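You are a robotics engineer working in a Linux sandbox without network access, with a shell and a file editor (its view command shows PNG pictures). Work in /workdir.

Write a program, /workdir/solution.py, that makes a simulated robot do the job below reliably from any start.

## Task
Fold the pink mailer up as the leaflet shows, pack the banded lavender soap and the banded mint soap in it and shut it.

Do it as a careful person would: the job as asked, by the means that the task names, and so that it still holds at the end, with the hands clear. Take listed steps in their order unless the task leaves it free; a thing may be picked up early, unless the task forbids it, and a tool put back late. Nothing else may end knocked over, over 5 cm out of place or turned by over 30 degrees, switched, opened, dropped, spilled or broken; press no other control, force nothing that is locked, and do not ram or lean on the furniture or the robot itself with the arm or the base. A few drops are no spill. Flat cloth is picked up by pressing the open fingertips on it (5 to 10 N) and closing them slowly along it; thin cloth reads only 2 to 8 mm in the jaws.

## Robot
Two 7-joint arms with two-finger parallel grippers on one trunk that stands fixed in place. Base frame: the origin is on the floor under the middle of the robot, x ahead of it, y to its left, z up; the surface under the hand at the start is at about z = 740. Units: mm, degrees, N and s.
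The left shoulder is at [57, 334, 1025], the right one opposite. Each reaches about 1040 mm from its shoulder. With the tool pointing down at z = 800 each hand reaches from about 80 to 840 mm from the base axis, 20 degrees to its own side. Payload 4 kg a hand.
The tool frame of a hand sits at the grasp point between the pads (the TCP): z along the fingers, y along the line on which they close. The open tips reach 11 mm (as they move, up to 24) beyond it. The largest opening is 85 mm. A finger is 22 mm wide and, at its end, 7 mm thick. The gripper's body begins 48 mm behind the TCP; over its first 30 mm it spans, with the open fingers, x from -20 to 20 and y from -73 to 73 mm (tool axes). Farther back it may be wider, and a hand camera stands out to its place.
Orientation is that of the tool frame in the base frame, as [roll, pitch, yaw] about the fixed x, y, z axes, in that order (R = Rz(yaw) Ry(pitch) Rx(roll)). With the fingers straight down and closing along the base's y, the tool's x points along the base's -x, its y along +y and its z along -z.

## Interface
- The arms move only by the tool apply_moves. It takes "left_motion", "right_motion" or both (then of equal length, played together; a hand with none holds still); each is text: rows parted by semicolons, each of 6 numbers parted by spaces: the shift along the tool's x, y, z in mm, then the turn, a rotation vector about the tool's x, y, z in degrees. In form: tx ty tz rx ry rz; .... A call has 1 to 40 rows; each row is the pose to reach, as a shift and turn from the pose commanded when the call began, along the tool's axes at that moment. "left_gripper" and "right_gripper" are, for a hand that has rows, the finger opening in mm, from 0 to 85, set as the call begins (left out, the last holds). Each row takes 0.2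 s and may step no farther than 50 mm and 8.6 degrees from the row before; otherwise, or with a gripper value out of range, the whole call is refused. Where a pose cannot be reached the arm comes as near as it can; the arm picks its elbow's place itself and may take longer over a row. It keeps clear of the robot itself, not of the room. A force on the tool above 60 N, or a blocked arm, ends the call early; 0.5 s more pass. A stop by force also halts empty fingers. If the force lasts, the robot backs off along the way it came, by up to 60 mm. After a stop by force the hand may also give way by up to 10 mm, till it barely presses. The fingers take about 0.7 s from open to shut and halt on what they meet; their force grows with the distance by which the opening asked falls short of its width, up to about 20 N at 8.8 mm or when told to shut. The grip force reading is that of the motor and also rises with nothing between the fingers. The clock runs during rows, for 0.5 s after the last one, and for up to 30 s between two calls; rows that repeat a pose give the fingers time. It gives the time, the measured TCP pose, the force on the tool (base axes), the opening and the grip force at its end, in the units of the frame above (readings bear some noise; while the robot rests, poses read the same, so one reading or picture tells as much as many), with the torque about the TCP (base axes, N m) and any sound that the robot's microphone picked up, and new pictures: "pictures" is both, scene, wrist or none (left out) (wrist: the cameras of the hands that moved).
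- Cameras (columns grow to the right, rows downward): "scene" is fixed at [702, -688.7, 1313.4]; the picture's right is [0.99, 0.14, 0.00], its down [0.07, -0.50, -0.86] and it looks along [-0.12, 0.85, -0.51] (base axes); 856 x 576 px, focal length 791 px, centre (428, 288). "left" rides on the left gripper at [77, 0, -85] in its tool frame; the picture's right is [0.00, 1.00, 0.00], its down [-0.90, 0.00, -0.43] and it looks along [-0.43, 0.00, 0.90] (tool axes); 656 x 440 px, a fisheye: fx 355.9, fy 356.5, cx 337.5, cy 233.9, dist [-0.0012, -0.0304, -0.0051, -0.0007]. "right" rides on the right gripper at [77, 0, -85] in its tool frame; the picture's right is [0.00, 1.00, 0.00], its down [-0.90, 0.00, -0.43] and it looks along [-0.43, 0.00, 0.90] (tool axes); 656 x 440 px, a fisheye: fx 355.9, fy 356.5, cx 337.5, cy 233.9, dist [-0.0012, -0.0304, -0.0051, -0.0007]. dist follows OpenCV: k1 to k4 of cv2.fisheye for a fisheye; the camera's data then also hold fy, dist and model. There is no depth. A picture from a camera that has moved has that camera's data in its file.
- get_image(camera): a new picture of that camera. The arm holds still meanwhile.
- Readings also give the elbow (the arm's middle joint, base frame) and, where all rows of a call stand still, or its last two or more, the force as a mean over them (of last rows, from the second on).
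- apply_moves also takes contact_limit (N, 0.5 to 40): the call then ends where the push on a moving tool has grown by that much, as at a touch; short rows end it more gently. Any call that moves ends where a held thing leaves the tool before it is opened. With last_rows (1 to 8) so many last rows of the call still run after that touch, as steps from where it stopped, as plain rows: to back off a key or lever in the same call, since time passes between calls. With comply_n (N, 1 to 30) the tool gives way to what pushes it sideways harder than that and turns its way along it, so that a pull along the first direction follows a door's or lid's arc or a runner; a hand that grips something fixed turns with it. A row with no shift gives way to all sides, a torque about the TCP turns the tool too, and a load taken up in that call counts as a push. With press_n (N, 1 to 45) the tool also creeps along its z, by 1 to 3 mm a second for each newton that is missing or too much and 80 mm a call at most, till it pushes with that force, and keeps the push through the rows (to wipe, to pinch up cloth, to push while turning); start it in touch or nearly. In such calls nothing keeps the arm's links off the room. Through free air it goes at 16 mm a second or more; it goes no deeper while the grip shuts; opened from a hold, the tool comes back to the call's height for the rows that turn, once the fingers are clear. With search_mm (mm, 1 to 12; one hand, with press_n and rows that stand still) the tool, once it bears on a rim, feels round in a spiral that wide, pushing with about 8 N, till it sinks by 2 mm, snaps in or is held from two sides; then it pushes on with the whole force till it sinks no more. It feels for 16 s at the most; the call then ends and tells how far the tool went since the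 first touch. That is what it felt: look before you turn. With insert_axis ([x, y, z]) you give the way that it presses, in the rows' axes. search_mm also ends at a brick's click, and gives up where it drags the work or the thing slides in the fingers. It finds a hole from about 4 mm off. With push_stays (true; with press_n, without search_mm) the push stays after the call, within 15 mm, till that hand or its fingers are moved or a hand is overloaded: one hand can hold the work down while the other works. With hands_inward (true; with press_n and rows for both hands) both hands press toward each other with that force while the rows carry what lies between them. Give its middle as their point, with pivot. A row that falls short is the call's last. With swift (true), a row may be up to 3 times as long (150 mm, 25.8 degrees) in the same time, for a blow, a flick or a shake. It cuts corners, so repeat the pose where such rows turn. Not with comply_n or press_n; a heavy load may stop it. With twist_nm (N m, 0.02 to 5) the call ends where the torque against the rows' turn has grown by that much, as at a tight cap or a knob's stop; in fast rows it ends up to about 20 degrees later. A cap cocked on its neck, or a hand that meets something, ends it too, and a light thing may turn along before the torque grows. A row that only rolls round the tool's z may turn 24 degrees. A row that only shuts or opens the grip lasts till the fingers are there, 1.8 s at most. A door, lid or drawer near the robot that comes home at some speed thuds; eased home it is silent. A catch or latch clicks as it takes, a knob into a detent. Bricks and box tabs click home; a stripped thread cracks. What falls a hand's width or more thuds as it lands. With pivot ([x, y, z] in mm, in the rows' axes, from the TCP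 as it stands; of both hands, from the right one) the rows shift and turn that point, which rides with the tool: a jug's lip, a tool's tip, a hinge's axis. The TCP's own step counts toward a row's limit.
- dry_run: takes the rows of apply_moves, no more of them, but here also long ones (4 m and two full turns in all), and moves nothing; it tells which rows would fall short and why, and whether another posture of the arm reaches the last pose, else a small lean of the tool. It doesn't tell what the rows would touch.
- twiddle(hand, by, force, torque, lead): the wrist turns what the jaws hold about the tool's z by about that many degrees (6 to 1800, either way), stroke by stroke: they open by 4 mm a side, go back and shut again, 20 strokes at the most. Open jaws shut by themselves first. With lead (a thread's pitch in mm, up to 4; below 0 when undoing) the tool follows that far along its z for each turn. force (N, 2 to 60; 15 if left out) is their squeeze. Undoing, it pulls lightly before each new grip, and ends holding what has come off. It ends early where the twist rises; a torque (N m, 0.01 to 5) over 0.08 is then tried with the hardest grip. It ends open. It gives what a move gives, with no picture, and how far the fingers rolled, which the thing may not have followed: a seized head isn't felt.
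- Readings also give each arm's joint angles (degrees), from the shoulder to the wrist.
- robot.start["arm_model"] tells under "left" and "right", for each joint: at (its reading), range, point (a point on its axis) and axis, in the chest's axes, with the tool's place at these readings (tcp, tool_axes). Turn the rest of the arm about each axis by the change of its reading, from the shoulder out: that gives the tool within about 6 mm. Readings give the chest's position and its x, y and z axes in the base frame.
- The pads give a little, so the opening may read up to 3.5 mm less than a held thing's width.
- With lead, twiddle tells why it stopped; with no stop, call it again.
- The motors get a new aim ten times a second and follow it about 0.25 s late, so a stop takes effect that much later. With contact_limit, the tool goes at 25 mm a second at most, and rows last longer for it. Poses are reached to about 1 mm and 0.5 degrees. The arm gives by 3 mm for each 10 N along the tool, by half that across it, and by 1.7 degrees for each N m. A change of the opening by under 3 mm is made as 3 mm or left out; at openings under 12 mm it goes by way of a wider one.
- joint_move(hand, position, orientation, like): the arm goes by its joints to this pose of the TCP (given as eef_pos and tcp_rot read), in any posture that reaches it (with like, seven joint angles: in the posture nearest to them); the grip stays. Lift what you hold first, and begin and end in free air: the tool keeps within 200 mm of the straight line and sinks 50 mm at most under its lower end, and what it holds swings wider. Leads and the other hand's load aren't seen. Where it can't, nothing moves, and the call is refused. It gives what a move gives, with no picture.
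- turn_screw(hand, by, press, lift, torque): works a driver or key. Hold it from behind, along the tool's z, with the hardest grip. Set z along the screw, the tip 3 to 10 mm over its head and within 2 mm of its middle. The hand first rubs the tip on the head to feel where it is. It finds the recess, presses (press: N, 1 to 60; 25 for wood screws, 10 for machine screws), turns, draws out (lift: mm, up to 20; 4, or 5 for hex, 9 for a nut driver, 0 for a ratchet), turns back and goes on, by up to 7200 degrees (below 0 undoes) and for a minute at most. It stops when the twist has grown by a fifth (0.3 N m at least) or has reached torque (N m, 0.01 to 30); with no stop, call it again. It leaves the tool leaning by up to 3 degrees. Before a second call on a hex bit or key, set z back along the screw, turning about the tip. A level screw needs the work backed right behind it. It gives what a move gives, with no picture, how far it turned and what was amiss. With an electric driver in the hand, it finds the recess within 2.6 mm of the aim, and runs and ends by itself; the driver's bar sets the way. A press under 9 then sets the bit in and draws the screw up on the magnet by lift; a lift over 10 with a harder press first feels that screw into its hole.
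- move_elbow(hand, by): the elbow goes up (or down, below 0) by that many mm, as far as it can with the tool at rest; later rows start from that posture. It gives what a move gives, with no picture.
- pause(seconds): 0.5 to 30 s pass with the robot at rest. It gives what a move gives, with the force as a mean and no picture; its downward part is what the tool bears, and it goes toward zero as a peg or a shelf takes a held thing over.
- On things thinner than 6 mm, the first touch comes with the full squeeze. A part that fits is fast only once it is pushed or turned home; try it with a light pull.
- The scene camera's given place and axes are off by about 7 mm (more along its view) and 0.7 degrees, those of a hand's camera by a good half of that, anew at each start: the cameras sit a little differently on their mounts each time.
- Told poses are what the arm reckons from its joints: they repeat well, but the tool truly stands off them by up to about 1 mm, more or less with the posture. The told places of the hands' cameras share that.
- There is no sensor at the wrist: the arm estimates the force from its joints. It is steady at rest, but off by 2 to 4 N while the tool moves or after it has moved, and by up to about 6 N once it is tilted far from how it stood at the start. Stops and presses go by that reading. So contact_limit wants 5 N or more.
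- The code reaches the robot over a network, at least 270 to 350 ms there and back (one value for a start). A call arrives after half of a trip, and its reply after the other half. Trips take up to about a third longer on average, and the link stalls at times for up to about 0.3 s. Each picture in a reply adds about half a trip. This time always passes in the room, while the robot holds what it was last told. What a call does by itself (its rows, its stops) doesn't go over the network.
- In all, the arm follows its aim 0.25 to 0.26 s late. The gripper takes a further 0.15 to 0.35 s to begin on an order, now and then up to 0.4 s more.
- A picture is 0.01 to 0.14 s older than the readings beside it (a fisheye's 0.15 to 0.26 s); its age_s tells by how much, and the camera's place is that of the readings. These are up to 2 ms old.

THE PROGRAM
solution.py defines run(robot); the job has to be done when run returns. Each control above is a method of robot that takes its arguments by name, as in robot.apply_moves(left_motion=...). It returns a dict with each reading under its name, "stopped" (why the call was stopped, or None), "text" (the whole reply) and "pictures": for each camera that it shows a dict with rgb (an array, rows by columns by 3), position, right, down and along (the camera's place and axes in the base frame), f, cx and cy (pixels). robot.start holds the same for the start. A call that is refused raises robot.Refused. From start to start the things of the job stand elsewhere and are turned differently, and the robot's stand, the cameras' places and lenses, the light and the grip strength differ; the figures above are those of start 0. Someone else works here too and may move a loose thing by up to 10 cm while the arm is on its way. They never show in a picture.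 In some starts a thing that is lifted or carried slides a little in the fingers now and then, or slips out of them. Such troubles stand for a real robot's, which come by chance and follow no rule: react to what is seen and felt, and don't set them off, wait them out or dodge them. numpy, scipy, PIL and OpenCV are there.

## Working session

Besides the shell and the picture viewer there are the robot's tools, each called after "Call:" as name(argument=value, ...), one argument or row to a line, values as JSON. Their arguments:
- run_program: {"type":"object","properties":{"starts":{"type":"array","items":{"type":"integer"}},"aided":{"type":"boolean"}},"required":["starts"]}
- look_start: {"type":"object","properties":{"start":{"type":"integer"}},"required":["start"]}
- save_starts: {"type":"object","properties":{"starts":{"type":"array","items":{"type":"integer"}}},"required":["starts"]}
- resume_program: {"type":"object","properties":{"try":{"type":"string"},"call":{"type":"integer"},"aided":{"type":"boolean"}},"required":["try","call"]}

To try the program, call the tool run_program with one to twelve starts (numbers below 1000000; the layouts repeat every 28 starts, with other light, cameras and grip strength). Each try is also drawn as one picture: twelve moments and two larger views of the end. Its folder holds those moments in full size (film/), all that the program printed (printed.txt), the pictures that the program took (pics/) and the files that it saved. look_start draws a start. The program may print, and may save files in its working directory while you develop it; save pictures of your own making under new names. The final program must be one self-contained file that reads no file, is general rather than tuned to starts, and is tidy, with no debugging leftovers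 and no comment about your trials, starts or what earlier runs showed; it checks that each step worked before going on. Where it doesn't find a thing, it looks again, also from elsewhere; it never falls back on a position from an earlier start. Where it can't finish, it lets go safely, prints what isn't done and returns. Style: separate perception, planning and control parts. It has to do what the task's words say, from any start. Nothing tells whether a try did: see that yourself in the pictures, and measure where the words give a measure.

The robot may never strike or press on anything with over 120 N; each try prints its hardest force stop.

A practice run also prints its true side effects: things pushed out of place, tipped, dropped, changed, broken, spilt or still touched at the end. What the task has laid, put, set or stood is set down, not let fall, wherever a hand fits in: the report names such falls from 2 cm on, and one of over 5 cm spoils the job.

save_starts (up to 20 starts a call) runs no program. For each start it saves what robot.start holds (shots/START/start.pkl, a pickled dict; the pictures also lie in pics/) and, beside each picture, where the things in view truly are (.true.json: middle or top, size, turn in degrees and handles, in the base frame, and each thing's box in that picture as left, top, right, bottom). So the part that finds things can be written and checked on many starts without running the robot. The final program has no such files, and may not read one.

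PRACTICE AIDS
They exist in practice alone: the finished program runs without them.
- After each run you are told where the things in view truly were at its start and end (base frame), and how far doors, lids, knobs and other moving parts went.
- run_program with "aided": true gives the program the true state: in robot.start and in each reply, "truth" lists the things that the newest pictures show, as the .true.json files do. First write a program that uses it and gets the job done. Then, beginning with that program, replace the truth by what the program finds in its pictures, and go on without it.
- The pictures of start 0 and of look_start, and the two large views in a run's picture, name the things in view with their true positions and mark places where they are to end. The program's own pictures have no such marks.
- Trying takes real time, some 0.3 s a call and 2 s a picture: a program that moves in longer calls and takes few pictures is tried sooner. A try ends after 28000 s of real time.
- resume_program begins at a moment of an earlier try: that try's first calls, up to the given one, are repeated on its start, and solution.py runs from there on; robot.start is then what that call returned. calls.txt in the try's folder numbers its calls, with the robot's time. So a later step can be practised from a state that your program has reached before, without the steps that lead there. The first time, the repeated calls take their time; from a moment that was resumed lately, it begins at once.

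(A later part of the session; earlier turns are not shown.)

```bash
cd /workdir && wc -l src/*.py && cat src/00_head.py src/05_card.py src/10_hand.py
```

```text
  129 src/00_head.py
   96 src/05_card.py
   34 src/10_hand.py
  356 src/20_see.py
  109 src/30_arm.py
  332 src/40_strokes.py
  136 src/50_route.py
   80 src/55_steps.py
  197 src/57_sites.py
  109 src/60_control.py
  138 src/65_pilot.py
  210 src/70_job.py
 1926 total
"""Folds the pink mailer, packs the two banded soaps in it and shuts it.

Parts: geometry (frames, the card and the hand), perception (pictures to poses and angles),
planning (hand paths, arm postures, the place to work at), control (calls to the robot), the job.
Units are mm, degrees, N and s. The mailer's frame lies on the table under the middle of its base,
with x to the right and y toward the lid.
"""
from dataclasses import dataclass, field, replace
from functools import partial

import cv2
import numpy as np
from scipy import ndimage
from scipy.optimize import least_squares
from scipy.spatial.transform import Rotation

# ======================================================================================== geometry

TABLE_Z = 740.0
HANDS = ('left', 'right')
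SIDE = {'left': -1, 'right': 1}
OTHER = {'left': 'right', 'right': 'left'}
OUTWARD = {'left': 180, 'right': 0}
UPRIGHT = np.eye(3)


def sin(degrees):
    return np.sin(np.radians(degrees))


def cos(degrees):
    return np.cos(np.radians(degrees))


def wrap(degrees, period=360):
    return (degrees + period / 2) % period - period / 2


def bearing(vector):
    vector = np.asarray(vector)
    return np.degrees(np.arctan2(vector[..., 1], vector[..., 0]))


def rot(axis, degrees):
    return Rotation.from_euler(axis, degrees, degrees=True).as_matrix()


def from_rotvec(degrees):
    return Rotation.from_rotvec(degrees, degrees=True).as_matrix()


def to_rotvec(matrix):
    return Rotation.from_matrix(matrix).as_rotvec(degrees=True)


def roll_pitch_yaw(matrix):
    yaw = bearing(matrix[:, 0])
    rest = rot('z', -yaw) @ matrix
    return [float(angle) for angle in (bearing((rest[1, 1], -rest[1, 2])), bearing((rest[0, 0], -rest[2, 0])), yaw)]


def leaning(toward, degrees):
    """Rotation that tips the vertical toward a bearing."""
    return from_rotvec(np.array([-sin(toward), cos(toward), 0]) * degrees)


def pose(position=(0, 0, 0), rotation=UPRIGHT):
    result = np.eye(4)
    result[:3, :3], result[:3, 3] = rotation, position
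    return result


def on_table(x, y, yaw):
    return pose((x, y, TABLE_Z), rot('z', yaw))


def place_of(frame):
    return np.array([frame[0, 3], frame[1, 3], bearing(frame[:, 0])])


def distance_between(place, other):
    """How far a point 100 mm from the middle moves at most, from one place (x, y, yaw) to another."""
    return np.linalg.norm(place[:2] - other[:2]) + 100 * abs(sin(wrap(place[2] - other[2]) / 2)) * 2


def inverse(frame):
    return pose(-frame[:3, :3].T @ frame[:3, 3], frame[:3, :3].T)


def apply(frame, points):
    return np.asarray(points, float) @ frame[:3, :3].T + frame[:3, 3]


def placed(places, points):
    """Points of a thing's own frame for each of many places (x, y, yaw); heights stay as they are."""
    x, y, yaw = np.asarray(places, float).T[..., None]
    moved = [x + cos(yaw) * points[:, 0] - sin(yaw) * points[:, 1], y + sin(yaw) * points[:, 0] + cos(yaw) * points[:, 1]]
    return np.stack(moved + [points[:, 2] + 0 * x], -1)


def shifted(frame, x=0.0, y=0.0, z=0.0):
    return pose((x, y, z)) @ frame


def raised(frame, height):
    return shifted(frame, z=height)


def backed(frame, distance):
    """The tool pose drawn back along its fingers."""
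    return frame @ pose((0, 0, -distance))


def between(first, last, share):
    turn = to_rotvec(first[:3, :3].T @ last[:3, :3])
    return pose(first[:3, 3] * (1 - share) + last[:3, 3] * share, first[:3, :3] @ from_rotvec(turn * share))


def subdivide(first, poses, step, turn):
    """The poses that follow the first one, with more put in so that no step is too long."""
    result = []
    for last in poses:
        change = inverse(first) @ last
        parts = max(1, np.linalg.norm(change[:3, 3]) / step, np.linalg.norm(to_rotvec(change[:3, :3])) / turn)
        parts = int(np.ceil(parts - 1e-6))
        result += [between(first, last, (i + 1) / parts) for i in range(parts)]
        first = last
    return result

CARD = 3.0           # thickness; the creases lie in its middle
HALF_DEPTH = 54.0    # from the middle of the base to the front and the back crease
HALF_WIDTH = 88.0    # and to the side creases
WALL = 65.0
LID = 104.5
RIM = 68.2           # top of a finished side wall
SOAP = (78.0, 50.0, 19.0)
SOAPS = ('lavender', 'mint')


def cut_pattern():
    """For each panel of the flat blank: the panel that it hangs on, a point and the axis of its crease, its outline."""
    def across(half):
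        return half + [(-x, y) for x, y in half[::-1]]

    def lengthwise(half):
        return half + [(x, -y) for x, y in half[::-1]]

    panels = {
        'base': (None, (0, 0), (1, 0), across([(88, -54), (88, 54)])),
        'front wall': ('base', (0, -54), (-1, 0), across([(4, -109), (9, -113), (10, -118.5), (85, -118.5), (85, -54)])),
        'back wall': ('base', (0, 54), (1, 0), across([(85, 54), (85, 119)])),
        'lid': ('back wall', (0, 119), (1, 0), across([(77, 119), (77, 223.5)])),
        'tuck flap': ('lid', (0, 223.5), (1, 0),
                      across([(71.5, 223.5), (71.5, 262), (68.8, 272), (61.5, 279.3), (51.5, 282)]))}
    ear = [(85, 57.8), (131, 57.8), (135, 60), (135, 100), (110, 114.5), (85, 117)]
    for hand, side in SIDE.items():
        for name, parent, x, outline in (
                ('outer wall', 'base', 88, lengthwise([(88, -54.5), (153.2, -54.5)])),
                ('wall top', f'{hand} outer wall', 153.2, lengthwise([(153.2, -53), (160.1, -53)])),
                ('inner wall', f'{hand} wall top', 160.1,
                 lengthwise([(160.1, -51), (222, -48.5), (222, -38), (225, -36), (225, -20), (222, -18)])),
                ('front ear', 'front wall', 85, [(x, -y) for x, y in ear[::-1]]),
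                ('back ear', 'back wall', 85, ear),
                ('wing', 'lid', 77, [(77, 121), (97, 127), (114, 137), (126, 151), (132, 167), (132, 198), (77, 217.5)])):
            panels[f'{hand} {name}'] = (parent, (x * side, 0), (0, -side), [(x * side, y) for x, y in outline[::side]])
    return panels


class Mailer:
    """The card as hinged panels: where its base lies (x, y, yaw) and the angle of each crease."""

    PATTERN = cut_pattern()
    NAMES = list(PATTERN)

    def __init__(self, place, angles=None):
        self.place = np.array(place, float)
        self.angles = np.zeros(len(self.NAMES)) if angles is None else np.array(angles, float)

    def __getitem__(self, name):
        return self.angles[self.NAMES.index(name)]

    def bent(self, angles):
        return Mailer(self.place, [angles.get(name, now) for name, now in zip(self.NAMES, self.angles)])

    def at(self, place):
        return Mailer(place, self.angles)

    def spread(self):
        """By how much each angle may change unseen: hardly at a flat crease, more at a bent one."""
        return np.where(self.angles > 15, 4.0, 1.0) * (np.arange(len(self.NAMES)) > 0) + 1e-3

    @property
    def frame(self):
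        return on_table(*self.place)

    def panel_frames(self):
        """For each panel, what takes the middle of the flat card to the mailer's frame."""
        frames = {None: pose((0, 0, CARD / 2))}
        for (name, (parent, (x, y), (a, b), _)), c, s in zip(self.PATTERN.items(), cos(self.angles), sin(self.angles)):
            turn = np.array([[c + a * a * (1 - c), 0, b * s], [0, c + b * b * (1 - c), -a * s], [-b * s, a * s, c]])
            frames[name] = frames[parent] @ pose((x, y, 0) - turn @ (x, y, 0), turn)
        return np.array([frames[name] for name in self.NAMES])

    def locate(self, panels, points, faces=0):
        """Points of the flat card in the mailer's frame; faces is 1 for the inside, -1 for the outside."""
        flat = np.c_[points, faces * np.full(len(points), CARD / 2), np.ones(len(points))]
        return np.einsum('nij,nj->ni', self.panel_frames()[panels], flat)[:, :3]


def trace_outlines(spacing=7):
    """Points along the outlines of all panels: the panel of each, its place on the flat card, the outward direction."""
    rows = []
    for index, (*_, outline) in enumerate(Mailer.PATTERN.values()):
        for first, last in zip(np.array(outline, float), np.roll(outline, -1, axis=0)):
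            length = np.linalg.norm(last - first)
            count = max(1, round(length / spacing))
            outward = np.array([last[1] - first[1], first[0] - last[0]]) / length
            rows += [(index, *(first + (last - first) * (i + 0.5) / count), *outward) for i in range(count)]
    rows = np.array(rows)
    return rows[:, 0].astype(int), rows[:, 1:3], rows[:, 3:]


EDGE_PANELS, EDGE_POINTS, EDGE_NORMALS = trace_outlines()



def fingertip_reach(width):
    """How far the fingertips stand beyond the TCP at an opening."""
    return np.sqrt(57.5 ** 2 - (width / 2 - 5.5) ** 2) - 33


def tool(point, camera, lean=UPRIGHT, width=0, offset=(0, 0, 0)):
    """Tool pose whose fingertips (their middle, plus an offset along the tool's axes) are at a point.

    The hand points down with its camera toward a bearing, and is then tipped by the lean.
    """
    tip = np.array(offset, float) + (0, 0, fingertip_reach(width))
    return pose(point, lean @ rot('z', camera) @ np.diag([1.0, -1, -1])) @ pose(-tip)


def finger_outline(width):
    """Points along the outer edges of both fingers, in the tool's frame."""
    back = np.arange(100.0)
    y = width / 2 + np.interp(back, [0, 37, 38, 48, 75, 88], [7.5, 7.5, 20, 31, 55 - width / 4, 64 - width / 2])
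    x = np.interp(back, [37, 38, 70, 72], [11, 14, 14, 19])
    return np.vstack([np.c_[i * x, j * y, fingertip_reach(width) - back] for i in (1, -1) for j in (1, -1)])


def touching(hand_pose, point, normal, counts=None, width=0, outline=None):
    """The pose shifted along a panel's normal till the fingers just touch it; counts picks the points that can."""
    points = apply(hand_pose, finger_outline(width) if outline is None else outline)
    if counts:
        points = points[counts(points)]
    return pose(normal * (CARD / 2 - ((points - point) @ normal).min())) @ hand_pose


def mirrored(hand_pose):
    return np.diag([-1, 1, 1, 1]) @ hand_pose @ np.diag([1, -1, 1, 1])
```

```bash
cd /workdir && cat src/20_see.py
```

```text
# ====================================================================================== perception


class Camera:
    """What has been learnt about a camera: the table's colour in it, and how it sits off its told place."""

    def __init__(self, name):
        self.cast = None
        self.error = np.zeros(6)
        self.doubt = np.repeat((8.0, 0.8) if name == 'scene' else (4.0, 0.4), 3)


class View:
    """A picture, with its colours told apart by how they differ from the table's."""

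    def __init__(self, picture, camera):
        self.camera = camera
        self.told = pose(picture['position'], np.array([picture[axis] for axis in ('right', 'down', 'along')]).T)
        self.focal = np.array([picture['f'], picture.get('fy', picture['f'])])
        self.centre = np.array([picture['cx'], picture['cy']]) - 0.5
        self.lens = np.r_[1, picture['dist']] if picture.get('model') == 'fisheye' else None
        rgb = cv2.GaussianBlur(picture['rgb'].astype(np.float32), (0, 0), 0.8)
        chroma = np.log((rgb[..., ::2] + 4) / (rgb[..., 1:2] + 4))
        self.grey, lit = rgb.mean(-1), rgb.max(-1) > 22
        if camera.cast is None:
            camera.cast = self.table_colour(chroma[rgb[..., 1] > 45])
        red, blue = np.moveaxis(chroma - camera.cast.astype(np.float32), -1, 0)
        self.pinkness = np.minimum.reduce([red, 0.73 * (red + blue), 0.3 + red - blue + red.clip(0) / 3]) * lit - 0.26
        self.table = (abs(red + 0.05) < 0.13) & (abs(blue + 0.03) < 0.13) & lit
        self.backdrop = self.table | (blue < -0.08) & lit
        self.vote = (self.pinkness > 0).astype(np.float32) - self.table
        self.soaps = {'lavender': (blue > 0.45) & (blue > red + 0.05) & lit, 'mint': (red < -0.25) & (blue < 0) & lit}

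    @staticmethod
    def table_colour(chroma):
        """The least red of the colours that fill much of the picture."""
        bins = np.arange(-0.8, 0.8, 0.02)
        shares = ndimage.uniform_filter(np.histogram2d(*chroma.T, bins=bins)[0], 5) * 25 / len(chroma)
        peaks = np.argwhere((shares == ndimage.maximum_filter(shares, 5)) & (shares >= min(0.05, shares.max())))
        return np.median(chroma[np.linalg.norm(chroma - bins[peaks[0]] - 0.01, axis=1) < 0.07], axis=0)

    @property
    def frame(self):
        return self.told @ pose(self.camera.error[:3], from_rotvec(self.camera.error[3:]))

    def project(self, points):
        local = apply(inverse(self.frame), points)
        aside = np.hypot(local[..., 0], local[..., 1]) + 1e-9
        angle = np.minimum(np.arctan2(aside, local[..., 2]), 1.4)
        radius = np.tan(angle) if self.lens is None else angle * np.polyval(self.lens[::-1], angle ** 2)
        return self.centre + self.focal * local[..., :2] * (radius / aside)[..., None]

    def on_plane(self, pixels, height):
        """Where the rays through some pixels meet a level plane."""
        offset = (pixels - self.centre) / self.focal
        radius = np.linalg.norm(offset, axis=-1, keepdims=True) + 1e-9
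        angle = np.arctan(radius) if self.lens is None else radius
        for _ in range(0 if self.lens is None else 4):
            angle = radius / np.polyval(self.lens[::-1], angle ** 2)
        frame = self.frame
        rays = np.concatenate([offset / radius * np.sin(angle), np.cos(angle)], -1) @ frame[:3, :3].T
        return frame[:3, 3] + rays * (height - frame[2, 3]) / np.minimum(rays[..., 2:], -0.02)

    @staticmethod
    def sample(image, pixels, smooth=False):
        rows_columns = np.moveaxis(pixels[..., ::-1], -1, 0)
        return ndimage.map_coordinates(image, rows_columns, order=int(smooth), cval=0)

    def inside(self, pixels, border=4):
        return ((pixels > border) & (pixels < np.array(self.table.shape[::-1]) - 1 - border)).all(-1)

    def faces(self, mailer):
        """For each point of the outlines, the face of the card that is turned toward the camera."""
        frames = mailer.frame @ mailer.panel_frames()
        return np.sign(((self.frame[:3, 3] - frames[:, :3, 3]) * frames[:, :3, 2]).sum(1))[EDGE_PANELS]

    def outline(self, mailer, faces, shifts=0):
        return self.project(apply(mailer.frame, mailer.locate(EDGE_PANELS, EDGE_POINTS + shifts, faces)))

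    def silhouette(self, mailer):
        pixels = np.round(self.outline(mailer, self.faces(mailer)) * 8).astype(np.int32)
        mask = np.zeros(self.table.shape, np.uint8)
        for index in range(len(Mailer.NAMES)):
            cv2.fillPoly(mask, [pixels[EDGE_PANELS == index]], 1, shift=3)
        return mask

    def agreement(self, mailer):
        return self.vote[self.silhouette(mailer) > 0].sum()


class EdgeMatch:
    """Pairs the points on the mailer's silhouette with the nearest places where pink gives way to the background."""

    def __init__(self, view, mailer, reach):
        self.view, self.faces = view, view.faces(mailer)
        pixels = view.outline(mailer, self.faces)
        along = view.outline(mailer, self.faces, EDGE_NORMALS[:, ::-1] * (1, -1)) - pixels
        normals = along[:, ::-1] * (1, -1) / (np.linalg.norm(along, axis=1, keepdims=True) + 1e-9)
        normals *= np.sign(((view.outline(mailer, self.faces, EDGE_NORMALS) - pixels) * normals).sum(1))[:, None]
        mask = view.silhouette(mailer)
        bare = view.inside(pixels) & (view.sample(mask, pixels + 2.5 * normals) + view.sample(mask, pixels + 7 * normals) == 0)
        steps = np.arange(-reach, reach + 1.0)
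        lines = pixels[:, None] + normals[:, None] * steps[:, None]
        profile = view.sample(view.pinkness, lines, smooth=True)
        crossing = (profile[:, :-1] > 0) & (profile[:, 1:] <= 0)
        crossing &= view.sample(view.backdrop, lines[:, :-1] + 5 * normals[:, None])
        offsets = steps[:-1] + profile[:, :-1] / np.maximum(profile[:, :-1] - profile[:, 1:], 1e-6)
        offsets = np.where(crossing, offsets, np.inf)
        offsets = offsets[np.arange(len(pixels)), abs(offsets).argmin(1)]
        self.used = bare & np.isfinite(offsets)
        self.normals = normals[self.used]
        self.targets = pixels[self.used] + self.normals * offsets[self.used, None]
        belied = (view.sample(view.table, pixels - 4 * normals) | (view.sample(view.pinkness, pixels + 4 * normals) > 0))
        self.hits, self.misses = (bare & (abs(offsets) < 2)).sum(), (bare & belied).sum()

    def residuals(self, mailer):
        return ((self.view.outline(mailer, self.faces)[self.used] - self.targets) * self.normals).sum(1)


def fit_mailer(views, expected, spread, calibrate=()):
    """Fits place and angles to the edges in some views, and with them the errors of the cameras to calibrate.

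    Spread tells for each crease by how much its angle may differ from the expected one.
    Gives the mailer, the number of edge points that bear it out and the number that belie it.
    """
    count = len(Mailer.NAMES)
    prior = np.concatenate([expected.place, expected.angles] + [np.zeros(6) for _ in calibrate])
    doubt = np.concatenate([(50, 50, 20), spread] + [camera.doubt for camera in calibrate])
    values = np.concatenate([prior[:3 + count]] + [camera.error for camera in calibrate])

    def unpack(values):
        for camera, error in zip(calibrate, values[3 + count:].reshape(-1, 6)):
            camera.error = error
        return Mailer(values[:3], values[3:3 + count])

    def residuals(values):
        mailer = unpack(values)
        return np.concatenate([match.residuals(mailer) for match in matches])

    for reach in (20, 16, 12, 8, 5, 4, 3, 3):
        matches = [EdgeMatch(view, unpack(values), reach) for view in views]
        now = residuals(values)
        weights = 0.5 / (1 + (now / (reach / 3)) ** 2)
        jacobian = np.array([(residuals(values + 0.05 * unit) - now) / 0.05 for unit in np.eye(len(values))])
        values = values - np.linalg.solve(jacobian * weights @ jacobian.T + np.diag(doubt ** -2),
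                                          jacobian @ (weights * now) + (values - prior) / doubt ** 2)
    matches = [EdgeMatch(view, unpack(values), 3) for view in views]
    return unpack(values), sum(match.hits for match in matches), sum(match.misses for match in matches)


def search_place(views, mailer, span, turn):
    """The place near the mailer's present one at which its panels best cover what is pink."""
    points = mailer.locate(EDGE_PANELS[::5], (EDGE_POINTS - 5 * EDGE_NORMALS)[::5])
    best = mailer.place
    for span, step, turn, yaw_step in ((span, 20, turn, 10), (20, 5, 10, 2.5)):
        shifts = np.arange(-span, span + 1, step)
        places = best + np.stack(np.meshgrid(shifts, shifts, np.arange(-turn, turn + 0.1, yaw_step)), -1).reshape(-1, 3)
        moved = placed(places, points) + (0, 0, TABLE_Z)
        votes = sum(view.sample(view.vote, view.project(moved)).sum(1) for view in views)
        best = places[votes.argmax()]
    return mailer.at(best)


def search_angle(views, mailer, crease):
    """The angle of one crease at which the silhouette best covers what is pink; in doubt it stays."""
    choices = [mailer.bent({crease: angle}) for angle in [mailer[crease], *range(0, 125, 6)]]
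    votes = [sum(view.agreement(choice) for view in views) for choice in choices]
    return choices[np.argmax(votes)] if max(votes) > votes[0] + 40 else mailer


def find_mailer(views, expected, spread, crease=None, calibrate=()):
    """The mailer as the views show it, where it was expected or near there, or None; a crease may have any angle."""
    for moved in (False, True):
        mailer = search_place(views, expected, 140, 40) if moved else expected
        if crease:
            mailer = search_angle(views, mailer, crease)
        mailer, hits, misses = fit_mailer(views, mailer, spread, calibrate)
        if hits > 50 and misses < hits / 6:
            return mailer
    return None


def find_blank(views, calibrate):
    """Searches for the flat blank around the largest pink patches on the table."""
    cells = np.stack(np.meshgrid(np.arange(100, 1200, 8.0), np.arange(-1100, 1100, 8.0), [TABLE_Z + CARD]), -1)[:, :, 0]
    pink = sum(view.sample(view.vote, view.project(cells)) for view in views) > 0
    labels, _ = ndimage.label(ndimage.binary_opening(pink, iterations=2))
    sizes = np.bincount(labels.ravel())[1:]
    for label in np.argsort(-sizes)[:min(3, (sizes > 300).sum())] + 1:
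        x, y, _ = cells[labels == label].mean(0)
        blank = search_place(views, Mailer((x, y, 0)), 160, 180)
        blank, hits, misses = fit_mailer(views, blank, blank.spread(), calibrate)
        if hits > 150 and misses < hits / 6:
            return blank
    return None


def find_soap(view, name, bottom=TABLE_Z):
    """The frames (y along the bar) at which a bar of soap fits the patches of its colour, the best fitting first."""
    mask = cv2.morphologyEx(view.soaps[name].astype(np.uint8), cv2.MORPH_OPEN, np.ones((2, 2)), anchor=(0, 0))
    pixels = np.argwhere(mask & view.soaps[name])[:, ::-1].astype(float)
    points = view.on_plane(pixels, bottom + SOAP[2] * 0.7)[:, :2]
    corners = np.array([(x, y, z) for x in (-0.5, 0.5) for y in (-0.5, 0.5) for z in (0, 1)]) * (SOAP[1], SOAP[0], SOAP[2])
    directions = np.c_[cos(np.arange(0, 360, 15)), sin(np.arange(0, 360, 15))].T
    found = []
    while len(points) > 60 and len(found) < 4:
        seeds = points[::len(points) // 30]
        middle = seeds[(np.linalg.norm(points - seeds[:, None], axis=-1) < 45).sum(1).argmax()]
        for radius in (90, 75, 62):
            own = np.linalg.norm(points - middle, axis=1) < radius
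            middle = (points[own].min(0) + points[own].max(0)) / 2
        extent = (pixels[own] @ directions).max(0)
        scale = np.linalg.norm(view.frame[:3, 3] - (*middle, bottom)) / view.focal[0]

        def gaps(values):
            seen = view.project(placed(values[None, :3], corners)[0] + (0, 0, bottom))
            return np.r_[((seen @ directions).max(0) - extent) * scale - values[3], values[3] - 1]

        axis = np.linalg.eigh(np.cov(points[own].T) + np.eye(2))[1][:, 1] if own.sum() > 2 else (1, 0)
        fit = least_squares(gaps, (*middle, bearing(axis) - 90, 1), loss='soft_l1', f_scale=1.5)
        cut_off = not view.inside(pixels[own], 2).all()
        found.append(SoapSighting(fit.x[:3], np.sqrt(np.mean(fit.fun ** 2)) + 5 * cut_off, scale))
        pixels, points = pixels[~own], points[~own]
    return sorted((sighting for sighting in found if sighting.misfit < 3.2), key=lambda sighting: sighting.misfit)


def locate_soap(views, name, room, near=None):
    """The place on the table that most views give for a soap, or None."""
    sightings = [sighting for view in views for sighting in find_soap(view, name)
                 if room.lookup(room.to_edge, sighting.place) > 0
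                 and (near is None or np.linalg.norm(sighting.place[:2] - near[:2]) < 200)]

    def doubt(one):
        return one.misfit * one.grain / sum(np.linalg.norm(one.place[:2] - other.place[:2]) < 25 for other in sightings) ** 2

    return min(sightings, key=doubt).place if sightings else None


def soap_in_box(view, name, mailer):
    """Where in the mailer's frame a soap shows inside the box, or None."""
    pixels = np.argwhere(view.soaps[name])[:, ::-1]
    points = apply(inverse(mailer.frame), view.on_plane(pixels, TABLE_Z + CARD + SOAP[2]))[:, :2]
    points = points[(abs(points) < (HALF_WIDTH - 4, HALF_DEPTH + 2)).all(1)]
    area = len(points) * (np.linalg.norm(view.frame[:3, 3] - mailer.frame[:3, 3]) / view.focal[0]) ** 2
    return np.median(points, axis=0) if area > 350 else None


@dataclass
class SoapSighting:
    place: np.ndarray
    misfit: float  # mm
    grain: float   # mm for each pixel


class Room:
    """The table and what stands on it. A spot is known to be free where a camera sees the table through it."""

    CELL = 10.0
    CORNER = np.array([0.0, -1300.0, TABLE_Z])
    SHAPE = (130, 260, 46)
    TALLEST = 290

    def __init__(self, views=(), mailer=None):
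        cells = np.moveaxis(np.indices(self.SHAPE), 0, -1) * self.CELL + self.CORNER
        self.table = self.heights = np.zeros(self.SHAPE[:2])
        if views:
            self.carve(cells[:, :, :int(self.TALLEST / self.CELL)], views, mailer)
        else:
            self.heights = self.TALLEST * (cells[:, :, 0, 0] > 300)
        self.space = ndimage.distance_transform_edt(cells[..., 2] >= TABLE_Z + self.heights[..., None]) * self.CELL
        self.to_things = self.signed_distance(self.heights > 0)
        self.to_edge = self.signed_distance(self.table == 0)

    def carve(self, cells, views, mailer):
        free, ground = np.zeros(cells.shape[:3], bool), np.zeros(cells.shape[:2], bool)
        for view in views:
            mask = self.flat_ground(view, mailer)
            seen = view.sample(mask, view.project(cells))
            free |= seen
            # The table's side has the colour of its top, so a spot must pass a little lower down as well.
            ground |= seen[:, :, 0] & view.sample(mask, view.project(cells[:, :, 0] - (0, 0, 25)))
        labels, _ = ndimage.label(ndimage.binary_opening(ground, iterations=2))
        ground = np.argwhere(labels == np.bincount(labels[labels > 0]).argmax())[:, ::-1].astype(np.int32)
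        self.table = cv2.fillConvexPoly(np.zeros(self.SHAPE[:2], np.uint8), cv2.convexHull(ground), 1)
        corners = cv2.boxPoints(cv2.minAreaRect(ground))
        top = cv2.fillConvexPoly(np.zeros_like(self.table), np.round(corners).astype(np.int32), 1)
        heights = np.where(free.any(2), free.argmax(2) * self.CELL, self.TALLEST)
        self.heights = ndimage.grey_opening(heights * ndimage.binary_erosion(top, iterations=3), size=2)
        spots = cells[:, :, 0, :2]
        self.trim_leaflet(spots, views, mailer.place[:2])
        # A table may well stand against a wall with the long side that is turned away from the robot.
        corners = corners[:, ::-1] * self.CELL + self.CORNER[:2]
        across = min((corners[1] - corners[0], corners[2] - corners[1]), key=np.linalg.norm)
        across = across / np.linalg.norm(across) * np.sign(across @ corners.mean(0))
        self.heights[spots @ across > (corners @ across).max()] = 1000

    def trim_leaflet(self, spots, views, near):
        """Cuts the nearest tall block back to the leaning board on which the views agree, if there is one."""
        distances = np.where(self.heights >= self.TALLEST, np.linalg.norm(spots - near, axis=-1), np.inf)
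        if distances.min() > 700:
            return
        labels, _ = ndimage.label(self.heights > 0)
        block = labels == labels.flat[distances.argmin()]
        corners = cv2.approxPolyDP(cv2.convexHull(spots[block].astype(np.float32)), 14, True)[:, 0]
        sides = [side for side in zip(corners, np.roll(corners, 1, axis=0)) if np.linalg.norm(side[1] - side[0]) > 250]
        if not sides:
            return
        first, last = min(sides, key=lambda side: np.linalg.norm(np.mean(side, axis=0) - near))
        back = (last - first)[::-1] * (1, -1) / np.linalg.norm(last - first)
        back *= np.sign(back @ (first - near))
        foot = np.pad(np.linspace(first, last, 70)[8:-8], ((0, 0), (0, 1))) + (0, 0, TABLE_Z)

        def agreement(lean):
            face = foot + np.arange(20, 220, 5)[:, None, None] * np.r_[back * sin(lean), cos(lean)]
            prints = []
            for view in views:
                pixels = view.project(face)
                if view.inside(pixels).mean() > 0.8:
                    grey = np.log(view.sample(view.grey, pixels) + 10)
                    detail = np.clip(ndimage.gaussian_filter(grey, 1.5) - ndimage.gaussian_filter(grey, 5), -0.15, 0.15)
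                    prints.append(detail.ravel())
            return np.sort(np.triu(np.corrcoef(prints), 1).ravel())[-2:].mean() if len(prints) > 1 else 0

        score, lean = max((agreement(lean), lean) for lean in range(4, 50, 2))
        if score > 0.4:
            face = ((spots - first) @ back + 15) * cos(lean) / sin(lean)
            self.heights[block] = np.clip(face, 20, self.heights)[block]

    @staticmethod
    def flat_ground(view, mailer):
        """The pixels that show the table, the flat blank or a soap."""
        mask = view.table | (view.silhouette(mailer) > 0) & (view.pinkness > 0)
        mask = mask.astype(np.uint8)
        for name in SOAPS:
            for sighting in find_soap(view, name):
                rim = [(31 * x, 45 * y, z) for x in (-1, 1) for y in (-1, 1) for z in (0, SOAP[2])]
                pixels = view.project(apply(on_table(*sighting.place), rim)).astype(np.int32)
                cv2.fillConvexPoly(mask, cv2.convexHull(pixels), 1)
        blank = cv2.dilate(view.silhouette(mailer), np.ones((9, 9)))
        mask = cv2.morphologyEx(mask, cv2.MORPH_CLOSE, np.ones((3, 3))) | blank & cv2.dilate(mask, np.ones((9, 9)))
        _, labels, stats, _ = cv2.connectedComponentsWithStats(cv2.erode(mask, np.ones((3, 3))), connectivity=4)
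        return (labels > 0) & (stats[labels, cv2.CC_STAT_AREA] > 2500)

    def signed_distance(self, mask):
        cells = np.where(mask, 0.5 - ndimage.distance_transform_edt(mask), ndimage.distance_transform_edt(~mask) - 0.5)
        return cells * self.CELL

    def lookup(self, grid, points):
        index = np.round((points[..., :grid.ndim] - self.CORNER[:grid.ndim]) / self.CELL).astype(int)
        return grid[tuple(np.moveaxis(np.clip(index, 0, np.array(grid.shape) - 1), -1, 0))]

    def clearance(self, balls, radii):
        above = np.maximum(0, balls[..., 2] - TABLE_Z - self.CELL * self.SHAPE[2])
        return (self.lookup(self.space, balls) + above - radii).min(-1)
```

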